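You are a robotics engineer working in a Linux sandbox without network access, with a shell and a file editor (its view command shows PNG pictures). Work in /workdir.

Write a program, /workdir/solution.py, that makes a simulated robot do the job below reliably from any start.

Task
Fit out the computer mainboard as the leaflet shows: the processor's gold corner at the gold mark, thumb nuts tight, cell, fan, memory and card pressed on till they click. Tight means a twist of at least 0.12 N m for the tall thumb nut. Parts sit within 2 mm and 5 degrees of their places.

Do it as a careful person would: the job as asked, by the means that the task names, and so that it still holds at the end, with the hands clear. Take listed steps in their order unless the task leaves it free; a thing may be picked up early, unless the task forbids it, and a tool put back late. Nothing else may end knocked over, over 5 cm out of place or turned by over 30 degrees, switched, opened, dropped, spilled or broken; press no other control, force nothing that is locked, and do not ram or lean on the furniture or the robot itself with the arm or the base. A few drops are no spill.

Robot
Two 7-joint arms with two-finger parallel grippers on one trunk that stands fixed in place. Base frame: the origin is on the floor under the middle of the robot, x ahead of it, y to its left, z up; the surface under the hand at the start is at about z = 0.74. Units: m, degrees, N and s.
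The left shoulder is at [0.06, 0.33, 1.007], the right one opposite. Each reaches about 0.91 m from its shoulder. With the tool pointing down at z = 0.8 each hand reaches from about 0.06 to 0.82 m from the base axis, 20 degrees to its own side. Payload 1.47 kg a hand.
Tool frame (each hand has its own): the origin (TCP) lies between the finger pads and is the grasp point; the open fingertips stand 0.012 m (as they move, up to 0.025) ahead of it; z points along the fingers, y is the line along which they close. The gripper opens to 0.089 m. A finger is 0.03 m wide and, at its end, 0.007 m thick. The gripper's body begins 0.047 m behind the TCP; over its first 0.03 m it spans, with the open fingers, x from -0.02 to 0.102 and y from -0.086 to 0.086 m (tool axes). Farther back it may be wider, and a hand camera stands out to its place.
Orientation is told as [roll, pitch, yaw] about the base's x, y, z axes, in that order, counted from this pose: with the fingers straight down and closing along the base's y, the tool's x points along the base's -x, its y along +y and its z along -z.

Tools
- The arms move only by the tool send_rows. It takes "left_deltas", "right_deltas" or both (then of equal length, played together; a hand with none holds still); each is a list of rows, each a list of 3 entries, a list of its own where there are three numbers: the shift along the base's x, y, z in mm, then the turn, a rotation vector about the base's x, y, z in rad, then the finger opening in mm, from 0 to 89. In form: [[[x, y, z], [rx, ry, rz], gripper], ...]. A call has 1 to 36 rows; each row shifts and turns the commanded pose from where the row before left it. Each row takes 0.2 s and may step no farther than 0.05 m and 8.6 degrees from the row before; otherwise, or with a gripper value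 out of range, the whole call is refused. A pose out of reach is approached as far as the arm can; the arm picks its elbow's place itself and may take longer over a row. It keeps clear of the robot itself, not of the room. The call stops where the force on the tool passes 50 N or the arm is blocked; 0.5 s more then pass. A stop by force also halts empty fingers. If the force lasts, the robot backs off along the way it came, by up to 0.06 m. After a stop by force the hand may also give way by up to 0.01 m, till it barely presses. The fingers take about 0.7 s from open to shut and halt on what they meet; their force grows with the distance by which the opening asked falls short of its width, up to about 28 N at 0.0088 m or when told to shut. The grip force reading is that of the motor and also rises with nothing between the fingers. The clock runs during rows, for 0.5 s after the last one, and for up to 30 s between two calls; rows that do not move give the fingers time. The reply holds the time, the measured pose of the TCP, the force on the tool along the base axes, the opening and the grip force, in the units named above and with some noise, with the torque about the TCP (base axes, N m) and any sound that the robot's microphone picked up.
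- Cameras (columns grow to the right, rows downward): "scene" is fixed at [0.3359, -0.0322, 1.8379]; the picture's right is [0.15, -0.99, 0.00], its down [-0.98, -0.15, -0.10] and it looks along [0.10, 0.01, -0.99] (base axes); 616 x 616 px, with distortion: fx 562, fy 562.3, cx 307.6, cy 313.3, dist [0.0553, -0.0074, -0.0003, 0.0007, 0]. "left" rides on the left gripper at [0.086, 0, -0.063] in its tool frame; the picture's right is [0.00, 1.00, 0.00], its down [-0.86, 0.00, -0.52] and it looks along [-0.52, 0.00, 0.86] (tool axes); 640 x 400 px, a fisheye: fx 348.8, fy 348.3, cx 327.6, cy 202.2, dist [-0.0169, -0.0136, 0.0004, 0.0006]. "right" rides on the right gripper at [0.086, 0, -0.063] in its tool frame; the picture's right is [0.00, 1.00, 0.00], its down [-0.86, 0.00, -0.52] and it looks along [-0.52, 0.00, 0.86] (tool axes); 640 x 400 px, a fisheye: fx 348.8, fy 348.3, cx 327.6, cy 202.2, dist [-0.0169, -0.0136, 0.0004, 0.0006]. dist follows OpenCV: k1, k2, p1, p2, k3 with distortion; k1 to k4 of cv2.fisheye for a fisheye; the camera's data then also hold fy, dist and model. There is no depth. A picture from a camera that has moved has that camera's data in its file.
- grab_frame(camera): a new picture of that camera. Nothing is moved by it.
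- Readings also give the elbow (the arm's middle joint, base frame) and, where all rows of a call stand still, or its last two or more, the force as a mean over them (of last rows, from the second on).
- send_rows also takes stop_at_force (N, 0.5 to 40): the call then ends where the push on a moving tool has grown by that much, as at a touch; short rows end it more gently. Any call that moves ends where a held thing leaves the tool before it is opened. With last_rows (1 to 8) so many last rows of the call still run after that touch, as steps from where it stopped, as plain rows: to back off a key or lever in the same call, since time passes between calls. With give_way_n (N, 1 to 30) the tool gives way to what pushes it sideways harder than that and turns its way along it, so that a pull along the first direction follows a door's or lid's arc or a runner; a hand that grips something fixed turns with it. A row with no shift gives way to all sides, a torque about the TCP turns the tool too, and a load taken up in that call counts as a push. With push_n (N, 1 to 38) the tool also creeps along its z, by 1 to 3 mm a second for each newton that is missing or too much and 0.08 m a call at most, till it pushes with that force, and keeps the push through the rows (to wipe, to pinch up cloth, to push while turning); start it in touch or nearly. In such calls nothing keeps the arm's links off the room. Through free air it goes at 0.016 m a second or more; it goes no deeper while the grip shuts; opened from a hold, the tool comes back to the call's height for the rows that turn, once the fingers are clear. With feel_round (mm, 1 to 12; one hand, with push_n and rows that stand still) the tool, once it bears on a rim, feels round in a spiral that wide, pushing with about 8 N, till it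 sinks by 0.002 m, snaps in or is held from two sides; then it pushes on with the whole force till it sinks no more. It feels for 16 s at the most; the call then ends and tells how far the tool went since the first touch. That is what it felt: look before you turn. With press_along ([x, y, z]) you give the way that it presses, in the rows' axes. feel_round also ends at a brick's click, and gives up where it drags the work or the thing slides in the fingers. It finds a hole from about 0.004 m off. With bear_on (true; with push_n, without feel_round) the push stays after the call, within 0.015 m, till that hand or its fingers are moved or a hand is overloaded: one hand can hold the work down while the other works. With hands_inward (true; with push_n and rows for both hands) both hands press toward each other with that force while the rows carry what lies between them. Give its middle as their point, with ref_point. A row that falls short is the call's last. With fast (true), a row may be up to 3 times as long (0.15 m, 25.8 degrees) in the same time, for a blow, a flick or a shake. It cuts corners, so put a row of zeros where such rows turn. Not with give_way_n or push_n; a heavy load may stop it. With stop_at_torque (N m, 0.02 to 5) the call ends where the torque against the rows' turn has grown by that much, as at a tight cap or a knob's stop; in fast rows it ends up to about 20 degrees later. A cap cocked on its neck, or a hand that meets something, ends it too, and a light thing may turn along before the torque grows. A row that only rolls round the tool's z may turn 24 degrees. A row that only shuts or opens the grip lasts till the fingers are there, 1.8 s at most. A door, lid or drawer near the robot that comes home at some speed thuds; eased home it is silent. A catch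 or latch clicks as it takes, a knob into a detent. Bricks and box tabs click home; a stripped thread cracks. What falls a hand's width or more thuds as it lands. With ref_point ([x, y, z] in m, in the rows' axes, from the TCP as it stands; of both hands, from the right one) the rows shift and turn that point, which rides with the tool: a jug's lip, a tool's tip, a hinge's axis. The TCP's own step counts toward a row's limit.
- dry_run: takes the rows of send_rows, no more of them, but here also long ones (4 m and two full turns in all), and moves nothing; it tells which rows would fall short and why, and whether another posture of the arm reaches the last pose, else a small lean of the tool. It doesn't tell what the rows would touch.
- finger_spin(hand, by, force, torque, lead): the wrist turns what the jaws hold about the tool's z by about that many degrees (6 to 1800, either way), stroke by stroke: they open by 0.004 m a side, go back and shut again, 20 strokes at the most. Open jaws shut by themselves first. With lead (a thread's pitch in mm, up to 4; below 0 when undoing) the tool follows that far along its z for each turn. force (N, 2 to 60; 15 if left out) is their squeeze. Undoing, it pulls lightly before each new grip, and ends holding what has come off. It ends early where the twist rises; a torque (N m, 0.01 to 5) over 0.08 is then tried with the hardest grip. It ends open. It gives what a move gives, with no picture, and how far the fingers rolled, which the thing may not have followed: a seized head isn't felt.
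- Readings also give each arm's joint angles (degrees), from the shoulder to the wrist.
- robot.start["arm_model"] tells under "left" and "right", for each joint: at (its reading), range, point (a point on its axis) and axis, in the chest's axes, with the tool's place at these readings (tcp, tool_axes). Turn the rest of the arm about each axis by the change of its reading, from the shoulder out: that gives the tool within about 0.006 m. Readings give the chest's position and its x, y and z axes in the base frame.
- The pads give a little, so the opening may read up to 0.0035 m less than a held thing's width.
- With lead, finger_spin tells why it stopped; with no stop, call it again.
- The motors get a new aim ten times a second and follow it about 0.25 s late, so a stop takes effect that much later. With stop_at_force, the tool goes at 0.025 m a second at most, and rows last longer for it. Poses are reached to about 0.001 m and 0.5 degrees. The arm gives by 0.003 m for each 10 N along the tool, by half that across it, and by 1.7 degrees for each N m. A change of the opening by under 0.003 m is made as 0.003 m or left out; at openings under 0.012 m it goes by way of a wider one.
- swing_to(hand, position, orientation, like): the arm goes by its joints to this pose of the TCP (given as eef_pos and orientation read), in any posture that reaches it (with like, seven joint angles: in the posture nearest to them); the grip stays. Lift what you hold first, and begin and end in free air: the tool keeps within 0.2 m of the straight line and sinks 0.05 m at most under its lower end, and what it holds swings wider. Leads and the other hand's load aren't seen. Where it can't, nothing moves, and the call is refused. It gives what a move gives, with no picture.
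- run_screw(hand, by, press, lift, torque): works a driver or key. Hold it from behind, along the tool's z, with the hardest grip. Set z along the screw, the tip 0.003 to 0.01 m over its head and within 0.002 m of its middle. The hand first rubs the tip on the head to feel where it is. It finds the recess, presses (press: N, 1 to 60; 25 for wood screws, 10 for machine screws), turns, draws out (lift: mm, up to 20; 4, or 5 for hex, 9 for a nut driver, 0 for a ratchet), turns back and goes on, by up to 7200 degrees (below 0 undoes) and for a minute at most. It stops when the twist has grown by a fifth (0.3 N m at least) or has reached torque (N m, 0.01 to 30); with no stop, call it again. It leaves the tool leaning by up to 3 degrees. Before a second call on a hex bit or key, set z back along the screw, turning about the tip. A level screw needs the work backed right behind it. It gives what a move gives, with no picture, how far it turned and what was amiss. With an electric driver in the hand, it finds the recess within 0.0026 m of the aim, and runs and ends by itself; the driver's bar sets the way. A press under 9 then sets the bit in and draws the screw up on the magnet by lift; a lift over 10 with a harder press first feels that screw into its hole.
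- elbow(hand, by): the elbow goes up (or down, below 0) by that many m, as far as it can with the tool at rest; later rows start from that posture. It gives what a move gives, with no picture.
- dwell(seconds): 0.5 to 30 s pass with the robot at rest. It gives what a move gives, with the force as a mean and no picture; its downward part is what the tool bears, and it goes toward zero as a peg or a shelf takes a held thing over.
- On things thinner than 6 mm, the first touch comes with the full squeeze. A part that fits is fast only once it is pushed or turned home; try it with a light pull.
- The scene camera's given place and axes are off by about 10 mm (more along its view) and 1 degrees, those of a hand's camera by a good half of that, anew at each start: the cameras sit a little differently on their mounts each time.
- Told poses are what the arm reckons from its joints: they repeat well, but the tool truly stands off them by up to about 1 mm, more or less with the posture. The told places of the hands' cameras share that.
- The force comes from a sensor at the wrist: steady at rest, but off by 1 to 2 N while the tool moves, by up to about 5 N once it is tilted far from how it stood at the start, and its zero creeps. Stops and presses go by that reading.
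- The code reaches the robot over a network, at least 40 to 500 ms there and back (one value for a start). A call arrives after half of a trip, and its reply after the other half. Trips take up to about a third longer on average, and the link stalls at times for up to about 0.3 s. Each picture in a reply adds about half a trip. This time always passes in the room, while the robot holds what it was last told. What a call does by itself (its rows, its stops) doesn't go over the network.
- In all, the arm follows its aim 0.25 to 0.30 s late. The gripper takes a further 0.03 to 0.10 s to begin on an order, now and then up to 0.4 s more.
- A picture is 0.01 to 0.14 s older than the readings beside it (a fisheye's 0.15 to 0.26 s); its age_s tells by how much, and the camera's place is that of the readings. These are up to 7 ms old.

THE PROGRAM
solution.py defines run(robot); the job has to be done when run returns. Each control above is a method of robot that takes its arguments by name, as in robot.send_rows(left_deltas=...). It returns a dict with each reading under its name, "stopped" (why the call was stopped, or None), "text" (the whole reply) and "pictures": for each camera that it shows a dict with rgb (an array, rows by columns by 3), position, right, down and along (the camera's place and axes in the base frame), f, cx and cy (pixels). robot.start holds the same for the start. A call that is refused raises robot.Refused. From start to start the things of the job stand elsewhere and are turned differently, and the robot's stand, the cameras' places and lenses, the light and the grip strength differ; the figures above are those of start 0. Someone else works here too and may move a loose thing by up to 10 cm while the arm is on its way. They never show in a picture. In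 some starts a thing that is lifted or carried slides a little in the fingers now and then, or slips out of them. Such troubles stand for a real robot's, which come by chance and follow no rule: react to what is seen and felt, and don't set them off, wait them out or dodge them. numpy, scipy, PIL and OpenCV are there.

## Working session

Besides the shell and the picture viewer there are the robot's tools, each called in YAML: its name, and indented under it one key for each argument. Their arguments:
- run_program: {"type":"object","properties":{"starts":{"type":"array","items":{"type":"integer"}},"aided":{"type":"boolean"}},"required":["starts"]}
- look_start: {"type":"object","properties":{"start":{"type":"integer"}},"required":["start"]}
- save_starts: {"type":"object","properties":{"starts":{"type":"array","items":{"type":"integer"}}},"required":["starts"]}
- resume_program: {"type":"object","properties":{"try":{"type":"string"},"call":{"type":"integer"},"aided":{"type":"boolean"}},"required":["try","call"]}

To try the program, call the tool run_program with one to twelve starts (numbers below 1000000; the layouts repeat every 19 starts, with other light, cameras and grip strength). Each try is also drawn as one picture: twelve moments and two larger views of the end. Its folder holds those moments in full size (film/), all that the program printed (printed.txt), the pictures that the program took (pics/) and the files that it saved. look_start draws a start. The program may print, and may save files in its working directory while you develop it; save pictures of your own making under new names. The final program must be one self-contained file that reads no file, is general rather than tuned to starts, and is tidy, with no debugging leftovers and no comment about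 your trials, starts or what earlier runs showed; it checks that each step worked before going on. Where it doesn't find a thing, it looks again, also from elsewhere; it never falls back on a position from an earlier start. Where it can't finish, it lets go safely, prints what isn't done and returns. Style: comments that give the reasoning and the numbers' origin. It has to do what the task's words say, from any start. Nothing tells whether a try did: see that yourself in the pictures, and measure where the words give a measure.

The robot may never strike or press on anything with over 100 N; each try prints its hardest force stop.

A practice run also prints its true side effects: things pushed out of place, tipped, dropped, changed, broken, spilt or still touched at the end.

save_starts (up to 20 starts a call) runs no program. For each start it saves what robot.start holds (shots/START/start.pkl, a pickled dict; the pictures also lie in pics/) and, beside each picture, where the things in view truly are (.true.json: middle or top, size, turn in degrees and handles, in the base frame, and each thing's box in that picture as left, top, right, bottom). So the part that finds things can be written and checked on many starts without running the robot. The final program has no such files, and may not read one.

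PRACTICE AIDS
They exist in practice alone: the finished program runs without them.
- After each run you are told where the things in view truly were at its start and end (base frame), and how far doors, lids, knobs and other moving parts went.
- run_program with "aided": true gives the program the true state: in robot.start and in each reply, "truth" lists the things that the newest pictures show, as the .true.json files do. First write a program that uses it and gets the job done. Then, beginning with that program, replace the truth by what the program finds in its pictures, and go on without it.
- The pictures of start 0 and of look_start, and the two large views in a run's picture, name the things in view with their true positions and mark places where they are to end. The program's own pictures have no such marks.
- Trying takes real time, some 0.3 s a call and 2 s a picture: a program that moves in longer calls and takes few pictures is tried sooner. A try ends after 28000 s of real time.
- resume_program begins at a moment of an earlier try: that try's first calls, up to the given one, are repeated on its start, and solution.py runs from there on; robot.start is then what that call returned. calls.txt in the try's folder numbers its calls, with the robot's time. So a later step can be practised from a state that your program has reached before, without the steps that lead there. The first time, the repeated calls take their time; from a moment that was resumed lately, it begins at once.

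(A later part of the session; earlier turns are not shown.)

View /workdir/v/q.png

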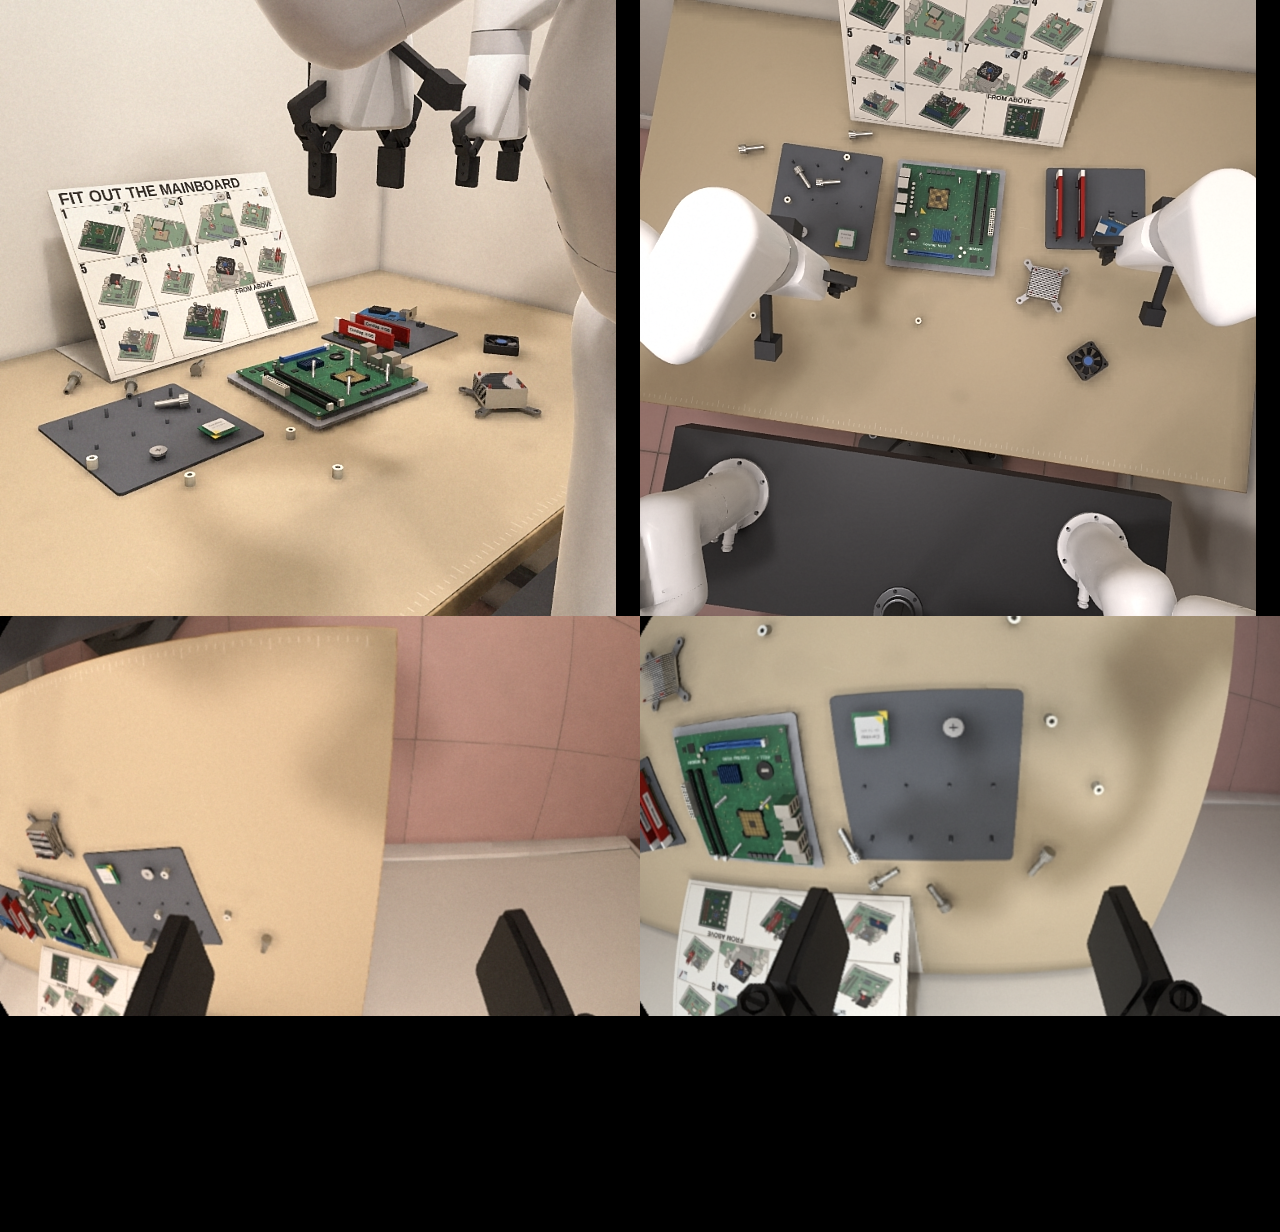

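```bash
cd /workdir; ls; wc -l src/*.py; cat src/10_geometry.py src/20_vision.py
```

```text
__pycache__
all.sh
ba.py
ba_left.pkl
base.py
c1.py
c2.py
c3.py
cal0.pkl
cal5.pkl
cal6.pkl
collect.py
data.py
dev.py
devrun.py
e1.py
exp.py
g1.py
g2.py
g3.py
g4.py
geo.py
k1.py
k10.py
k11.py
k12.py
k13.py
k14.py
k15.py
k16.py
k17.py
k2.py
k3.py
k4.py
k5.py
k6.py
k7.py
k8.py
k9.py
kin.py
lg
main.py
mont.py
pics
q1.py
q2.py
q3.py
r1.py
r2.py
rec.py
runs
rv.py
scenes
shots
solution.py
src
src_022
start0
t1.py
t10.py
t2.py
t3.py
t4.py
t5.py
t6.py
t7.py
t8.py
t9.py
v
v_left.pkl
xr.npy
  122 src/10_geometry.py
  299 src/20_vision.py
  131 src/30_models.py
  243 src/40_arm.py
   92 src/45_calibrate.py
  181 src/50_search.py
   82 src/60_grips.py
  190 src/70_plan.py
  478 src/80_job.py
 1818 total
import collections
import copy
import functools
import itertools
import re

import cv2
import numpy as np
from numpy.linalg import inv, norm
from scipy.optimize import least_squares
from scipy.spatial.transform import Rotation

# ---------------------------------------------------------------------------
# Poses: 4 x 4 matrices, in mm; angles in degrees
# ---------------------------------------------------------------------------

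UP = np.array([0.0, 0.0, 1.0])


def shift(x=0.0, y=0.0, z=0.0):
    pose = np.eye(4)
    pose[:3, 3] = x, y, z
    return pose


def turn(x=0.0, y=0.0, z=0.0):
    """The turn with this rotation vector."""
    pose = np.eye(4)
    pose[:3, :3] = cv2.Rodrigues(np.radians([x, y, z], dtype=float))[0]
    return pose


def step(six):
    return shift(*six[:3]) @ turn(*six[3:6])


def apply(pose, points):
    return np.asarray(points, float) @ pose[:3, :3].T + pose[:3, 3]


def place_of(pose):
    return pose[:3, 3].copy()


def yaw_of(pose):
    return np.degrees(np.arctan2(pose[1, 0], pose[0, 0]))


def tilt_of(pose):
    """How far the pose's z stands from the vertical."""
    return np.degrees(np.arccos(np.clip(pose[2, 2], -1, 1)))


def turn_between(a, b):
    """The rotation vector (rad, base axes) that takes the axes of a to those of b."""
    return Rotation.from_matrix(b[:3, :3] @ a[:3, :3].T).as_rotvec()


def apart(a, b):
    """The distance and the angle between two poses."""
    return norm(a[:3, 3] - b[:3, 3]), np.degrees(norm(turn_between(a, b)))


def wrapped(angle, period=360):
    return (angle + period / 2) % period - period / 2


def unit(vectors):
    vectors = np.asarray(vectors, float)
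    return vectors / np.maximum(norm(vectors, axis=-1, keepdims=True), 1e-9)


def box(x0, x1, y0, y1, z0, z1):
    return np.array([[x0, y0, z0], [x1, y1, z1]], float)


def opposite(corners):
    """A box turned half round the z axis."""
    return np.sort(corners * [-1, -1, 1], axis=0)


def disc(radius, z0, z1):
    """Three boxes that make up a cylinder, to within 4 % of its radius."""
    return [box(-a, a, -b, b, z0, z1) for a, b in radius * np.array([(0.96, 0.4), (0.73, 0.73), (0.4, 0.96)])]


def hidden(points, eye, boxes):
    """Which points have one of the boxes between them and the eye (all in the boxes' frame)."""
    if not len(boxes):
        return np.zeros(len(points), bool)
    ray = eye - points
    ray[np.abs(ray) < 1e-6] = 1e-6
    cuts = (np.asarray(boxes)[:, :, None] - points) / ray
    enters, leaves = cuts.min(1).max(-1), cuts.max(1).min(-1)
    return ((enters < leaves) & (leaves > 0) & (enters < 1)).any(0)


def solids(pose, boxes):
    """Boxes at a pose (or at many) as rows of their middle, their three axes and their half sizes."""
    boxes, pose = np.asarray(boxes, float), np.asarray(pose)[..., None, :, :]
    axes = np.swapaxes(pose[..., :3, :3], -1, -2)
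    middle = pose[..., :3, 3] + np.einsum('...k,...kj->...j', boxes.mean(1), axes)
    parts = middle, axes[..., 0, :], axes[..., 1, :], axes[..., 2, :], (boxes[:, 1] - boxes[:, 0]) / 2
    return np.stack(np.broadcast_arrays(*parts), -2)


def gaps(a, b, far=40.0):
    """The room between each solid of a and each of b: the widest gap along any of their 15
    separating axes. It is negative where they overlap, and is not worked out beyond far."""
    shape, a = a.shape[:-2], a.reshape(-1, 5, 3)
    between = b[:, 0] - a[:, None, 0]
    outside = np.abs(np.einsum('abj,bkj->abk', between, b[:, 1:4])) - b[:, 4]
    near = np.nonzero(outside.max(-1) < far + norm(a[:, None, 4], axis=-1))
    a, b = a[near[0]], b[near[1]]
    crossed = np.cross(a[:, 1:4, None], b[:, None, 1:4]).reshape(-1, 9, 3)
    axes = np.concatenate([a[:, 1:4], b[:, 1:4], unit(crossed + 1e-6)], 1)
    widths = sum(np.abs(axes @ (s[:, 1:4] * s[:, 4, :, None]).transpose(0, 2, 1)).sum(-1) for s in (a, b))
    room = np.full(between.shape[:2], far)
    room[near] = np.minimum((np.abs(np.einsum('nkj,nj->nk', axes, between[near])) - widths).max(1, initial=-np.inf), far)
    return room.reshape(*shape, -1)


# ---------------------------------------------------------------------------
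# Seeing: edge models, fitted to the pictures of the hand cameras
# ---------------------------------------------------------------------------

# How the inside of an outline differs from what lies round it, as weights of red, green
# and blue. The hues sum to zero, so shade and shadow don't count. ANY takes every change.
LIGHT, DARK = unit([1, 1, 1]), unit([-1, -1, -1])
GREEN, GOLD = unit([-1, 1, 0]), unit([1, 0, -1])
BLUE, RED = unit([-1, 0, 1]), unit([2, -1, -1])
ANY = np.zeros(3)


def rect(x0, x1, y0, y1):
    return [(x0, y0), (x1, y0), (x1, y1), (x0, y1)]


def square(x, y, half):
    return rect(x - half, x + half, y - half, y + half)


def circle(x, y, radius, sides=24):
    angles = np.arange(sides) * 2 * np.pi / sides
    return np.c_[np.cos(angles), np.sin(angles)] * radius * 1.004 + (x, y)


class Shape:
    """A thing as short pieces of edge, and as boxes that hide edges and stand in the way."""

    def __init__(self, *boxes):
        self.boxes = list(boxes)
        # A piece: place, direction, outward direction, its two faces' normals, contrast.
        self.pieces = np.zeros((0, 6, 3))

    def edge(self, a, b, outward, face, other_face, contrast, spacing):
        a, b = np.asarray(a, float), np.asarray(b, float)
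        count = max(1, round(norm(b - a) / spacing))
        pieces = np.tile(np.array([a, unit(b - a), unit(outward), face, other_face, contrast]), (count, 1, 1))
        pieces[:, 0] += (np.arange(count)[:, None] + 0.5) / count * (b - a)
        self.pieces = np.concatenate([self.pieces, pieces])
        return self

    def patch(self, outline, z, contrast, spacing=2.0):
        """A flat mark that faces +z. Outlines run anticlockwise."""
        for a, b in zip(outline, np.roll(outline, -1, 0)):
            side = unit([b[1] - a[1], a[0] - b[0], 0])
            self.edge([*a, z], [*b, z], side, UP, np.zeros(3), contrast, spacing)
        return self

    def prism(self, outline, z0, z1, contrast, spacing=2.0):
        """A body of one colour; only its silhouette is looked for."""
        following = np.roll(outline, -1, 0)
        sides = [unit([b[1] - a[1], a[0] - b[0], 0]) for a, b in zip(outline, following)]
        for a, b, side, before in zip(outline, following, sides, np.roll(sides, 1, 0)):
            self.edge([*a, z1], [*b, z1], side + UP, UP, side, contrast, spacing)
            self.edge([*a, z0], [*b, z0], side - UP, -UP, side, contrast, spacing)
            if z1 - z0 > 2 * spacing:
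                self.edge([*a, z0], [*a, z1], side + before, before, side, contrast, spacing)
        return self

    def add(self, other, pose):
        """Takes in another shape, put at this pose."""
        pieces = other.pieces.copy()
        pieces[:, :5] = pieces[:, :5] @ pose[:3, :3].T
        pieces[:, 0] += pose[:3, 3]
        self.pieces = np.concatenate([self.pieces, pieces])
        for corners in other.boxes:
            corners = apply(pose, list(itertools.product(*corners.T)))
            self.boxes.append(np.array([corners.min(0), corners.max(0)]))
        return self

    def seen_from(self, eye):
        """The pieces that show as an outline: one of their faces is turned to the eye, one not."""
        to_eye = unit(eye - self.pieces[:, 0])
        facing = np.einsum('nkj,nj->nk', self.pieces[:, 3:5], to_eye) > 0
        pieces = self.pieces[facing[:, 0] != facing[:, 1]]
        # The boxes are shrunk a little so that they don't hide their own edges.
        shrunk = [b + np.minimum(0.7, (b[1] - b[0]) / 2.5) * [[1], [-1]] for b in self.boxes]
        return pieces[~hidden(pieces[:, 0], eye, shrunk)]


def tip_z(opening):
    """How far the fingertips stand ahead of the TCP. They swing on 55 mm links, which gives
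    the stated 12 mm when open and 25 mm at the most."""
    return np.sqrt(55.0 ** 2 - (opening / 2 - 8.9) ** 2) - 30.04


# Points all over a cube, for the lens bends a box's edges.
CUBE = np.array(list(itertools.product(np.linspace(-1, 1, 5), repeat=3)))


class View:
    """A picture of a hand camera, with the tool's pose and the opening at that moment."""

    def __init__(self, picture, tool, opening, camera):
        self.tool, self.opening, self.camera = tool, opening, camera
        self.raw, self.original = picture['rgb'], self
        self.earlier = None  # a picture from the same place, if only what has changed since is of interest
        self.blank = np.zeros(self.raw.shape[:2], np.uint8)
        self.focus = np.array([picture['f'], picture.get('fy', picture['f'])])
        self.centre = np.array([picture['cx'], picture['cy']])
        self.dist = np.asarray(picture['dist'], float)[:4]
        self.size = np.array(self.raw.shape[1::-1])
        tip, half = tip_z(opening), opening / 2
        finger = [box(-17, 17, half - 1.5, half + 11, -30, tip + 1.5), box(-20, 20, half - 5, half + 30, -60, tip - 36)]
        self.fingers = finger + [opposite(b) for b in finger]

    @property
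    def pose(self):
        return self.tool @ self.camera.mount

    def without(self, things, margin=2.5):
        """The same view with these things blanked out, lest their edges be taken for another's."""
        view = copy.copy(self)
        view.blank = self.blank.copy()
        for solid in (solid for thing in things for solid in thing.solids):
            hull = self.pixels(apply(inv(self.pose), solid[0] + (CUBE * (solid[4] + margin)) @ solid[1:4]))
            cv2.fillConvexPoly(view.blank, cv2.convexHull(np.int32(hull)), 1)
        return view

    def pixels(self, points):
        """Points in the camera's frame to pixels (the fisheye model of OpenCV)."""
        off_axis = np.hypot(points[..., 0], points[..., 1])
        angle = np.minimum(np.arctan2(off_axis, points[..., 2]), 1.4)
        bent = angle * np.polyval([*self.dist[::-1], 1], angle ** 2)
        return points[..., :2] * (bent / np.maximum(off_axis, 1e-9))[..., None] * self.focus + self.centre

    def shows(self, points, margin=4, fingers=True):
        """Which points (camera frame) lie in the picture, not blanked out nor behind a finger."""
        pixels = self.pixels(points)
        # The lens leaves the picture's corners black, from a radius of about 1.03 f on.
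        inside = ((pixels > margin) & (pixels < self.size - 1 - margin)).all(-1)
        inside &= norm((pixels - self.centre) / self.focus, axis=-1) < 1.0
        inside &= self.blank[tuple(np.int32(np.clip(pixels, 0, self.size - 1)).T[::-1])] == 0
        if fingers:
            mount = self.camera.mount
            inside &= ~hidden(apply(mount, points), place_of(mount), self.fingers)
        return inside

    def sample(self, pixels, blur=0.7):
        picture = smoothed(self.original, blur, tuple(self.camera.balance))
        return cv2.remap(picture, pixels.astype(np.float32), None, cv2.INTER_LINEAR, None, cv2.BORDER_REPLICATE)

    def colours(self, points):
        """The colours at those of the points (base frame) that the picture shows."""
        points = apply(inv(self.pose), points)
        points = points[self.shows(points)]
        return self.sample(self.pixels(points)[None])[0] if len(points) else np.zeros((0, 3))

    def plan(self, grid):
        """The picture laid onto a grid of points (base frame), and where it shows them."""
        points = apply(inv(self.pose), grid)
        return self.sample(self.pixels(points)), self.shows(points.reshape(-1, 3)).reshape(grid.shape[:2])

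    def outline(self, shape, relative):
        """The visible pieces of a shape at this pose in the camera's frame: the pieces, their
        pixels, and their outward normals in the picture."""
        return self.trace(shape.seen_from(place_of(inv(relative))), relative)

    def trace(self, pieces, relative):
        pieces = pieces[self.shows(apply(relative, pieces[:, 0]))]
        here, ahead, outside = (self.pixels(apply(relative, pieces[:, 0] + 0.2 * d))
                                for d in (0, pieces[:, 1], pieces[:, 2]))
        normal = unit(ahead - here)[:, ::-1] * [1, -1]
        normal *= np.sign(np.sum(normal * (outside - here), 1))[:, None]
        return pieces, here, normal

    def edges_near(self, pieces, pixels, normal, reach):
        """For each piece the offset (px, along its normal) and the strength of the best edge."""
        offsets = np.arange(-reach - 2, reach + 3)
        line = pixels[:, None] + offsets[:, None] * normal[:, None]
        across = normal[:, None, ::-1] * [1, -1]
        profile = sum(self.sample(line + k * across) for k in (-1, 0, 1)) / 3
        strength = contrast_of(profile[:, :-2], profile[:, 2:], pieces[:, None, 5], relative=False)
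        level = profile.mean((1, 2))[:, None] + 40
        before, middle, after = strength[:, :-2], strength[:, 1:-1], strength[:, 2:]
        peak = (middle >= before) & (middle > after)
        # Among clear edges the nearest wins; a faint one must be much nearer.
        merit = peak * np.clip(middle / level, 0, 0.3) ** 0.5 * np.exp(-0.5 * (offsets[2:-2] / (0.7 * reach)) ** 2)
        # Bright metal has highlights just inside its outline, so of its edges the outermost wins.
        farther_out = np.maximum.accumulate((middle * peak)[:, ::-1], 1)[:, ::-1]
        farther_out = np.c_[farther_out[:, 1:], np.zeros(len(pieces))] * ~pieces[:, 5].any(-1)[:, None]
        merit /= 1 + np.clip(farther_out / level / CLEAR_EDGE, 0, 1.5) ** 2 / 2
        best = np.arange(len(pieces)), merit.argmax(1)
        curve = np.minimum(before[best] - 2 * middle[best] + after[best], -1e-6)
        fine = np.clip(0.5 * (before[best] - after[best]) / curve, -0.5, 0.5)
        return offsets[2:-2][best[1]] + fine, (middle * peak / level)[best]


@functools.lru_cache(maxsize=8)
def smoothed(view, blur, balance):
    return cv2.GaussianBlur(view.raw * np.float32(balance), (0, 0), blur)


def contrast_of(inside, outside, weights, relative=True):
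    change = inside - outside
    contrast = np.where(weights.any(-1), np.einsum('...j,...j', change, weights),
                        0.8 * np.sqrt(np.einsum('...j,...j', change, change)))
    return contrast / (np.einsum('...j->...', inside + outside) / 6 + 40) if relative else contrast


CLEAR_EDGE = 0.06  # relative contrast over 2 px; grain and the mats' shading stay under half of it


def adjust(sightings, spread, reaches=(8, 5, 3, 2)):
    """Finds the unknowns that lay model edges best on picture edges.

    A sighting is (view, shape, relative), where relative(unknowns) is the shape's pose in the
    camera's frame. The unknowns start at zero and are expected within their spread.
    Returns them, and for each sighting the count of visible pieces and of those that match.
    """
    spread = np.asarray(spread, float)
    x = np.zeros(len(spread))
    free = np.flatnonzero(spread)
    for reach in reaches:
        found = []
        for view, shape, relative in sightings:
            pieces, pixels, normal = view.outline(shape, relative(x))
            if len(pieces):
                offset, strength = view.edges_near(pieces, pixels, normal, reach)
                found.append((view, relative, pieces[:, 0], pixels + offset[:, None] * normal, normal, strength))
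        if not found:
            return x, np.zeros((len(sightings), 2))

        def misses(x):
            return np.concatenate([np.sum((view.pixels(apply(relative(x), points)) - edge) * normal, 1)
                                   for view, relative, points, edge, normal, _ in found])

        strength = np.concatenate([f[5] for f in found])
        trust = np.clip(strength / CLEAR_EDGE - 0.5, 0, 1)
        miss = misses(x)
        slopes = np.stack([(misses(x + 0.01 * np.eye(len(x))[i]) - miss) / 0.01 for i in free], 1)
        # Neighbouring pieces err together, so each counts as if good to about 2 px.
        prior, change = 4 / spread[free] ** 2, np.zeros(len(free))
        for scale in np.geomspace(reach, 0.2 * reach + 0.1, 6):
            weight = trust / (1 + ((miss + slopes @ change) / scale) ** 2) ** 1.5
            change = np.linalg.solve(slopes.T @ (slopes * weight[:, None]) + np.diag(prior),
                                     -slopes.T @ (weight * miss) - prior * x[free])
        x[free] += change
    return x, np.array([matches(view, shape, relative(x)) for view, shape, relative in sightings])


def matches(view, shape, relative):
    """The count of the shape's visible pieces, and of those with a clear edge within a pixel."""
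    pieces, pixels, normal = view.outline(shape, relative)
    if not len(pieces):
        return 0, 0
    offset, strength = view.edges_near(pieces, pixels, normal, 2)
    return len(pieces), np.sum(np.clip(strength / CLEAR_EDGE - 0.5, 0, 1) * np.clip(2 - 1.4 * np.abs(offset), 0, 1))


def share(counts):
    """The share of matching pieces; a handful of them proves nothing."""
    visible, matching = np.sum(counts, 0)
    return matching / max(visible, 25)


def refine(shape, views, pose, spread, reaches=(8, 5, 3, 2)):
    """The best pose near this one, and its share of matching edges. The spread (three shifts,
    three turns) counts along the base's axes, round the pose's origin."""
    origin = shift(*place_of(pose))
    axes = inv(origin) @ pose
    sightings = [(view, shape, lambda x, before=inv(view.pose) @ origin: before @ step(x) @ axes) for view in views]
    x, counts = adjust(sightings, spread, reaches)
    return origin @ step(x) @ axes, share(counts)


def sweep(shape, view, pose, offsets, slack):
    """How well the shape's outline fits (1 at best) at this pose moved by each of the level
    offsets. An edge may be off by about the slack (mm)."""
    to_camera = inv(view.pose)
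    whole = shape.seen_from(apply(inv(pose), place_of(view.pose)))
    whole = whole[np.linspace(0, len(whole) - 1, min(len(whole), 80)).astype(int)]
    pieces, pixels, normal = view.trace(whole, to_camera @ pose)
    if len(pieces) < 8:
        return np.zeros(len(offsets))
    # Over a few centimetres the pixels follow the offsets in proportion.
    points = apply(to_camera @ pose, pieces[:, 0])
    slopes = np.array([view.pixels(points + to_camera[:3, k]) - pixels for k in (0, 1)])
    moved = pixels + np.tensordot(offsets, slopes, 1)
    reach = max(1.3, slack * np.median(norm(slopes, axis=-1)))
    blur = max(0.7, round(reach) / 2)
    core, inside, outside, beyond = (view.sample(moved + k * reach * normal, blur) for k in (-2, -1, 1, 2.5))
    fit = contrast_of(inside, outside, pieces[:, 5]) / (2 * CLEAR_EDGE)
    # Bright metal mirrors the ground along its flanks, so its core counts too. And as an edge of
    # any colour is found all over clutter, it needs plain ground beyond it.
    plain = ~pieces[:, 5].any(-1)
    core, clutter = (contrast_of(c[:, plain], outside[:, plain], ANY) / (2 * CLEAR_EDGE) for c in (core, beyond))
    fit[:, plain] = np.clip(np.maximum(core, fit[:, plain]) - clutter + 0.2, 0, 1)
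    return np.clip(fit, -0.5, 1).sum(1) / max(len(pieces), 0.7 * len(whole))


def lattice(x0, x1, y0, y1, pitch):
    return np.stack(np.meshgrid(np.arange(x0, x1 + 1e-6, pitch), np.arange(y0, y1 + 1e-6, pitch), indexing='ij'), -1)


def at_height(places, z):
    return np.concatenate([places, np.broadcast_to(z, places.shape[:-1])[..., None]], -1)
```

```bash
cd /workdir; cat src/30_models.py src/40_arm.py
```

```text
# ---------------------------------------------------------------------------
# The things, as measured in calibrated close-ups
# ---------------------------------------------------------------------------

TABLE_Z = 740.0
TRAY = 16.4  # from the table to the board's green top, whose middle is the board's origin
SOCKET = np.array([-18.0, 32.0])
STUDS = [SOCKET + (x, y) for y in (37.5, -37.5) for x in (37.5, -37.5)]
STUD_TOP = 26.0
HOLDER = np.array([-58.0, -42.0])
MEMORY_SLOTS = (54.0, 73.0)
CARD_SLOT = -78.0


def board_shape():
    shape = Shape(box(-106, 106, -106, 106, -TRAY, 0), box(-95, -78, -12, 85, 0, 27), box(83, 94, -31, 23, 0, 12),
                  box(-20, 14, -52, -28, 0, 8), box(-72, -64, 6, 59, 0, 7), box(-47, 9, 79, 87, 0, 5),
                  box(-71, 25, -82, -74, 0, 7), box(33, 47, -79, -57, 0, 6.5),
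                  *(box(x - 3.6, x + 3.6, -50, 95, 0, 6.2) for x in MEMORY_SLOTS),
                  *(box(x - 2.5, x + 2.5, y - 2.5, y + 2.5, 0, STUD_TOP) for x, y in STUDS))
    shape.prism(square(0, 0, 94.8), -1.6, 0, GREEN, 6)
    shape.patch([(-49.2, 0.8), (-37.5, 0.8), (-49.2, 12.5)], 0, GOLD, 1.5)
    shape.patch(square(*SOCKET, 17.7), 3.1, GOLD, 2.5).patch(square(*SOCKET, 5.5), 3.1, -GOLD)
    shape.prism(circle(*HOLDER, 12.1), 0, 2.9, -GREEN).patch(rect(-63.2, -52.8, -44.2, -39.8), 1, LIGHT, 1.5)
    for x, y in [(-68, 10 + 9 * k) for k in range(6)] + [(36, -60), (44, -68), (36, -76)]:
        shape.patch(circle(x, y, 3.15, 12), 6.5, LIGHT)
    for chip in square(62, -77, 7), rect(74, 81, -80, -72), rect(22, 32, -44, -36), square(-79.5, -55.5, 4.5):
        shape.prism(chip, 0, 0.8, -GREEN)
    shape.patch(rect(83.3, 93.6, -30.5, 22.5), 11.8, LIGHT, 3)
    for x in MEMORY_SLOTS:
        shape.patch(rect(x - 3.75, x + 3.75, 90.7, 95.1), 9.6, LIGHT, 1.5)
    shape.patch(rect(-70.7, -66.4, -81.8, -74.2), 9.6, LIGHT, 1.5)
    shape.prism(rect(-66.4, 24.9, -81.7, -74.3), 0, 6.7, BLUE, 4).prism(rect(-20.2, 14.1, -51.7, -28.3), 0, 8, BLUE, 3)
    return shape


BOARD = board_shape()


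# Each part has its origin in the middle of its foot, and the board's axes when it is fitted.


def processor_shape():
    shape = Shape(box(-18.75, 18.75, -18.75, 18.75, 0, 1.3), box(-15, 15, -15, 15, 0, 4.4))
    shape.prism(square(0, 0, 18.75), 0, 1.3, GREEN).patch(square(0, 0, 15.1), 4.4, LIGHT)
    shape.patch([(-14, -14), (-6, -14), (-14, -6)], 4.4, GOLD, 1)
    return shape.patch([(-18.8, -18.8), (-9, -18.8), (-18.8, -9)], 1.3, GOLD, 1.5)


def cell_shape():
    return Shape(*disc(10, 0, 3.2)).patch(circle(0, 0, 10.1), 3.2, ANY)


def spacer_shape():
    shape = Shape(*disc(6, 0, 12))
    return shape.patch(circle(0, 0, 6.05, 16), 12, ANY).patch(circle(0, 0, 2.7, 16), 12, DARK).prism(circle(0, 0, 6, 16), 0, 12, ANY, 3)


def sink_shape():
    shape = Shape(box(-28, 28, -28, 28, 0, 33.6)).prism(rect(-27.6, 27.6, -28, 28), 6.3, 33.6, ANY, 4)
    for x in (-13.75, 0, 13.75):  # three of the 21 fins, to tell which way they run
        shape.patch(rect(x - 0.7, x + 0.7, -14, 14), 33.6, LIGHT, 4)
    corner = Shape(box(31, 44, 31, 44, 4.6, 6.3), box(26, 35, 26, 35, 4.6, 6.3), box(20.3, 23.7, 20.3, 23.7, 33, 39))
    corner.patch(circle(37.5, 37.5, 2.95, 12), 6.3, ANY).patch(circle(37.5, 37.5, 7, 16), 6.3, ANY)
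    corner.prism(circle(22, 22, 1.7, 8), 33.6, 37.5, RED, 1.2)
    for quarter in range(4):
        shape.add(corner, turn(z=90 * quarter))
    return shape


def fan_shape():
    outline = [p[:2] for k in range(4) for p in apply(turn(z=90 * k), [(27.9, 24, 0), (26.7, 26.7, 0), (24, 27.9, 0)])]
    shape = Shape(box(-28, 28, -28, 28, 0, 15)).prism(outline, 0, 15, DARK, 3).patch(circle(0, 0, 8.1), 14.1, BLUE)
    for x, y in square(0, 0, 22):
        shape.patch(circle(x, y, 2.3, 8), 15, DARK)
    return shape


def nut_shape():
    shape = Shape(*disc(4.9, 0, 33), *disc(8.85, 33, 45))
    return shape.prism(circle(0, 0, 4.9, 16), 0, 33, ANY).prism(circle(0, 0, 8.85), 33, 45, ANY)


def stick_shape():
    shape = Shape(box(-3.4, 3.4, -63.5, 63.5, 7.7, 33.5), box(-0.7, 0.7, -66.5, 66.5, 0, 12))
    shape.prism(rect(-3.4, 3.4, -63.5, 51.6), 7.7, 33.3, RED, 4).prism(rect(-3.5, 3.5, 51.6, 63.6), 7.7, 33.5, LIGHT, 1.5)
    label = Shape().patch(rect(-30.7, 30.7, 13.4, 28.1), 3.4, -RED, 3)
    return shape.add(label, turn(z=90) @ turn(x=90)).add(label, turn(z=-90) @ turn(x=90))


def card_shape():
    """Drawn as it lies on its back, with the gold edge on y = 0, and then stood up."""
    bodies = box(-9.6, 26.2, -48.2, -20.3, 0, 8.5), box(-55.7, -37.9, -39.2, -22.1, 0, 13.1), box(-57.3, -55.8, -62, -10, -1.3, 15.4)
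    flat = Shape(box(-56, 42.1, -52.4, -10, -0.8, 0.8), box(-42.1, 42.1, -10, 0, -0.8, 0.8), *bodies)
    flat.prism([(-56, -52.4), (42.1, -52.4), (42.1, 0), (-42.1, 0), (-42.1, -10), (-56, -10)], -0.8, 0.8, BLUE, 3)
    flat.prism(rect(-9.6, 26.2, -48.2, -20.3), 0.8, 8.5, -BLUE, 3).prism(rect(-29.7, -18.1, -26, -16.4), 0.8, 2.4, -BLUE)
    flat.patch(rect(-55.7, -37.9, -39.2, -22.1), 13.1, LIGHT).patch(rect(-57.3, -55.8, -62, -10), 15.4, LIGHT, 3)
    flat.add(Shape().patch(rect(-57.3, -55.8, 10, 62), 1.3, LIGHT, 3), turn(x=180))
    flat.prism(rect(-27.4, 40.8, -4, -1.1), -0.9, 0.9, GOLD, 3)
    return Shape().add(flat, turn(x=-90))


MAT = unit(DARK - GOLD)  # darker and greyer than the table


def peg_mat_shape():
    shape = Shape(box(-100, 100, -105, 105, 0, 4), box(43, 67, -80, -56, 4, 11), box(-36, -24, -74, -62, 4, 11))
    shape.prism(rect(-100, 100, -105, 105), 0, 4, MAT, 8)
    for x, (y, top) in itertools.product((-72, -24, 24, 72), ((0, 12), (68, 17))):
        shape.add(Shape(box(-2, 2, -2, 2, 4, top)).prism(circle(0, 0, 2, 8), 4, top, DARK, 1.5), shift(x, y))
    return shape


def clip_mat_shape():
    """It looks the same from both ends, so its clips are put at both."""
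    clips = [box(x - 5, x + 5, -15, 15, 4, 12) for x in (-74, -31, 31, 74)]
    return Shape(box(-95, 95, -80, 80, 0, 4), *clips).prism(rect(-95, 95, -80, 80), 0, 4, MAT, 8)


# The leaflet is an A3 sheet that leans back by 30 degrees. Its origin is the middle of its
# foot, its x runs up the sheet, and the box takes in the stand behind it.
LEAFLET_LEAN = turn(y=-60)


def leaflet_shape():
    shape = Shape(box(0, 300, -211, 211, -130, 0))
    for a, b, outward in [((0, 210), (0, -210), (-1, 0)), ((0, 210), (150, 210), (0, 1)), ((0, -210), (150, -210), (0, -1))]:
        shape.edge([*a, 0], [*b, 0], [*outward, 0], UP, np.zeros(3), unit(LIGHT - GOLD), 10)
    return shape




# ---------------------------------------------------------------------------
# The arms
# ---------------------------------------------------------------------------

FINGERS_DOWN = np.diag([-1.0, 1.0, -1.0, 1.0])
# The stated place of a hand camera; its axes are the picture's right, down and along.
STATED_MOUNT = shift(86.3, 0, -63) @ turn(y=-31.15) @ turn(z=90)
WIDE_OPEN = 88.0
RIGHTMOST_ELBOW = -390.0  # the wall on the right stands as near as 0.49 m, and the elbow is thick


def hand(yaw, lean=0.0):
    """Tool axes with the fingers down and the camera towards this bearing. A lean turns the
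    tool about the line along which it closes, and raises the camera's side."""
    return turn(z=yaw + 180) @ FINGERS_DOWN @ turn(y=lean)


# Out of the other arm's way, and higher than anything on the table.
PARKING = {'left': shift(330, 380, 980) @ hand(0), 'right': shift(330, -320, 980) @ hand(0)}


class Chain:
    """An arm's kinematics, for many postures at once."""

    def __init__(self, start, name):
        model = start['arm_model'][name]
        chest = shift(*np.multiply(start['chest position'], 1000))
        chest[:3, :3] = np.transpose(start['chest axes'])
        self.zero, self.range = np.array(model['at']), np.array(model['range'])
        self.points = apply(chest, np.multiply(model['point'], 1000))
        self.axes = unit(model['axis'] @ chest[:3, :3].T)
        tool = shift(*np.multiply(model['tcp'], 1000))
        tool[:3, :3] = Rotation.from_matrix(np.transpose(model['tool_axes'])).as_matrix()
        self.tool = chest @ tool
        self.shoulder = self.points[1]

    def forward(self, joints):
        """The tool's poses, and the joints' points and axes."""
        turns = np.radians(joints - self.zero)[..., None] * self.axes
        turns = Rotation.from_rotvec(turns.reshape(-1, 3)).as_matrix().reshape(-1, 7, 3, 3)
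        links = np.tile(np.eye(4), (len(joints), 7, 1, 1))
        links[..., :3, :3] = turns
        links[..., :3, 3] = self.points - np.einsum('njab,jb->nja', turns, self.points)
        for j in range(1, 7):
            links[:, j] = links[:, j - 1] @ links[:, j]
        points = np.einsum('njab,jb->nja', links[..., :3, :3], self.points) + links[..., :3, 3]
        return links[:, 6] @ self.tool, points, np.einsum('njab,jb->nja', links[..., :3, :3], self.axes)

    def solve(self, poses):
        """Joint angles for these poses, with the elbow straight above the line from shoulder to
        wrist, where it is clear of the room. NaN where a pose is out of reach."""
        poses = np.asarray(poses).reshape(-1, 4, 4)
        out = poses[:, :3, 3] - 250 * poses[:, :3, 2] - self.shoulder
        joints = np.tile([0.0, 20, 0, 90, 0, 70, 0], (len(poses), 1))
        joints[:, 0] = np.degrees(np.arctan2(out[:, 1], out[:, 0])) * self.axes[0, 2]
        moving = [0, 1, 3, 4, 5]
        for _ in range(25):
            # The last joint only rolls the tool, so first the TCP and the tool's z are met.
            tools, points, axes = self.forward(joints)
            miss = np.c_[poses[:, :3, 3] - tools[:, :3, 3], 300 * (poses[:, :3, 2] - tools[:, :3, 2])]
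            if np.abs(miss).max() < 0.05:
                break
            slopes = np.concatenate([np.cross(axes, tools[:, None, :3, 3] - points),
                                     300 * np.cross(axes, tools[:, None, :3, 2])], -1)[:, moving]
            change = np.linalg.solve(slopes @ slopes.transpose(0, 2, 1) + 100 * np.eye(5), slopes @ miss[..., None])[..., 0]
            joints[:, moving] += np.degrees(change / np.maximum(1, np.abs(change).max(1, keepdims=True) / 0.4))
        x, wanted = tools[:, :3, 0], poses[:, :3, 0]
        joints[:, 6] = np.degrees(np.arctan2(np.sum(np.cross(x, wanted) * axes[:, 6], 1), np.sum(x * wanted, 1)))
        inside = ((joints > self.range[:, 0] + 4) & (joints < self.range[:, 1] - 4)).all(1)
        inside &= points[:, 3, 1] > RIGHTMOST_ELBOW
        joints[~inside | (norm(miss, axis=1) > 0.5)] = np.nan
        return joints


class Camera:
    def __init__(self):
        self.mount = STATED_MOUNT
        self.balance = np.ones(3, np.float32)


class Setback(Exception):
    """A step has gone wrong, but may be tried anew."""


class Slipped(Setback):
    def __init__(self, thing):
        super().__init__(f'the {thing.kind.name} has slipped out of the fingers')
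        self.thing = thing


class Arm:
    """One arm with its hand camera, its latest readings and what it holds."""

    def __init__(self, robot, name):
        self.robot, self.name = robot, name
        self.chain, self.camera = Chain(robot.start, name), Camera()
        self.parking = PARKING[name]
        self.too_high = 0.0  # by so much its heights read too high
        self.load = self.grip = None  # the held thing, in the tool's frame, and how it is held
        self.clicks = 0
        self.read(robot.start)
        self.aim = self.pose  # the commanded pose, from which the rows count
        self.jaws = min(self.opening, WIDE_OPEN)  # the commanded opening

    def read(self, reply, pushed=False):
        def reading(key):
            return np.array(reply[f'{self.name}_{key}'], float)

        self.pose = shift(*1000 * reading('eef_pos') - self.too_high * UP)
        self.pose[:3, :3] = Rotation.from_euler('xyz', reading('orientation'), degrees=True).as_matrix()
        self.pose = self.pose @ FINGERS_DOWN
        self.opening, self.joints = 1000 * reading('opening'), reading('joint angles')
        self.force, self.torque = reading('ft_force'), reading('wrist_torque')
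        self.clicks += bool(re.search('heard:.*(snap|click)', reply.get('text', '')))
        # A stop or a push moves the commanded pose, too.
        if reply.get('stopped') or pushed:
            self.aim = self.pose
        # The pads give by 3.5 mm at the most, and empty jaws shut farther.
        if self.load and self.opening < self.grip.width - 4.5:
            thing, self.load = self.held, None
            raise Slipped(thing)
        return reply

    def count_heights_from(self, too_high):
        self.too_high += too_high
        self.pose, self.aim = shift(z=-too_high) @ self.pose, shift(z=-too_high) @ self.aim

    @property
    def held(self):
        return Thing(self.load.kind, self.pose @ self.load.pose, self.load.rest)

    @property
    def solids(self):
        return solids(self.pose, gripper(self.opening))

    def solids_at(self, tools):
        """The hand and its load at these poses."""
        if not self.load:
            return solids(tools, gripper(max(self.jaws, self.opening), min(self.jaws, self.opening)))
        return np.concatenate([solids(tools, gripper(self.opening)),
                               solids(tools @ self.load.pose, self.load.kind.shape.boxes)], -3)

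    def look(self):
        picture = self.robot.grab_frame(camera=self.name)['pictures'][self.name]
        # The camera's axes are told to more digits than the tool's angles.
        axes = np.transpose([picture[key] for key in ('right', 'down', 'along')])
        tool = self.pose.copy()
        tool[:3, :3] = Rotation.from_matrix(axes).as_matrix() @ STATED_MOUNT[:3, :3].T
        return View(picture, tool, self.opening, self.camera)

    def reaches(self, poses):
        return np.isfinite(self.chain.solve(poses)[:, 0])

    def raised(self, pose, z):
        """This pose at least so high, and drawn in or out as far as the arm's reach then demands."""
        inward = unit((self.chain.shoulder - place_of(pose)) * [1, 1, 0])
        poses = [shift(*(by * inward + max(0, z - pose[2, 3]) * UP)) @ pose for by in (0, 10, 25, 50, 90, -30, -70, -120)]
        return poses[self.reaches(poses).argmax()]

    def rows(self, start, end, pace=40.0):
        """The rows of a straight move, with this many mm in each."""
        travel, rotation = place_of(end) - place_of(start), turn_between(start, end)
        count = int(np.ceil(max(norm(travel) / pace, np.degrees(norm(rotation)) / 8, 1e-3)))
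        return [[(travel / count).tolist(), (rotation / count).tolist(), self.jaws]] * count

    def still(self, count=1):
        return [[[0, 0, 0], [0, 0, 0], self.jaws]] * count

    def send(self, rows, **options):
        """Plays the rows, and tells whether one of the stops in the options has ended them."""
        for first in range(0, len(rows), 36):
            for travel, rotation, _ in rows[first:first + 36]:
                self.aim = shift(*place_of(self.aim) + travel) @ turn(*np.degrees(rotation)) @ shift(*-place_of(self.aim)) @ self.aim
            reply = self.read(self.robot.send_rows(**{f'{self.name}_deltas': rows[first:first + 36]}, **options), 'push_n' in options)
            if reply['stopped']:
                if not options:
                    raise Setback(f'the {self.name} arm was stopped: {reply["stopped"]}')
                return True
        return False

    def move(self, *way, pace=40.0, **options):
        """Goes through these poses."""
        rows = [row for a, b in zip((self.aim, *way), way) for row in self.rows(a, b, pace)]
        return self.send(rows + self.still(2), **options)

    def steer(self, pose, pace=40.0, **options):
        """Goes on to this pose from the measured one. Friction leaves the arm about 0.6 mm behind
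        its aim, so this is more exact than move, as long as the arm keeps its direction."""
        return self.send(self.rows(self.pose, pose, pace) + self.still(2), **options)

    def orbit(self, centre, angle, rise, count, **options):
        """Turns about the vertical through the centre, in so many rows."""
        about = shift(*place_of(centre))
        way = [about @ shift(z=rise * part) @ turn(z=angle * part) @ inv(about) @ self.aim for part in np.linspace(0, 1, count + 1)]
        rows = [[(place_of(b) - place_of(a)).tolist(), [0, 0, np.radians(angle / count)], self.jaws] for a, b in zip(way, way[1:])]
        return self.send(rows + self.still(), **options)

    def swing(self, pose):
        angles = Rotation.from_matrix((pose @ FINGERS_DOWN)[:3, :3]).as_euler('xyz', degrees=True)
        reply = self.robot.swing_to(hand=self.name, position=((place_of(pose) + self.too_high * UP) / 1000).tolist(),
                                    orientation=angles.tolist(), like=self.chain.solve(pose)[0].tolist())
        self.aim = pose
        if self.read(reply)['stopped']:
            raise Setback(f'the {self.name} arm was stopped: {reply["stopped"]}')

    def set_jaws(self, opening):
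        self.jaws = float(np.clip(opening, 0, WIDE_OPEN))
        self.send(self.still(3))

    def take_hold(self, thing, grip):
        """Shuts the jaws on the thing, and tells whether they found its width."""
        self.set_jaws(grip.shut)
        if not -3.5 < self.opening - grip.width < 2:
            return False
        # The jaws centre the thing and square it up; a shift and a turn in their own plane remain.
        miss = inv(self.pose) @ thing.pose @ grip.pose
        miss = shift(miss[0, 3], 0, miss[2, 3]) @ turn(y=np.degrees(np.arctan2(miss[0, 2], miss[2, 2])))
        self.load, self.grip = Thing(thing.kind, miss @ inv(grip.pose), thing.rest), grip
        return True

    def release(self, opening):
        self.load = None
        self.set_jaws(opening)

    def press(self):
        """Pushes down till something clicks, or with 36 N, and tells whether it did."""
        clicks, unloaded = self.clicks, self.force
        outward = unit((place_of(self.pose) - self.chain.shoulder) * [1, 1, 0])
        for _ in range(25):
            force = self.force - unloaded
            if self.clicks > clicks or force[2] > 36:
                break
            # The joints give so that a push downward also pushes outward, which would jam the
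            # part. So the aim gives way to the side force, and a fifth of each step goes inward.
            down = 3.0 if force[2] > 3 else 1.5
            travel = 0.2 * force * [1, 1, 0] - down * (UP + 0.2 * outward * (force[2] > 2))
            self.send([[(travel / 2).tolist(), [0, 0, 0], self.jaws]] * 2 + self.still())
        self.move(self.pose, pace=4)
        return self.clicks > clicks
```

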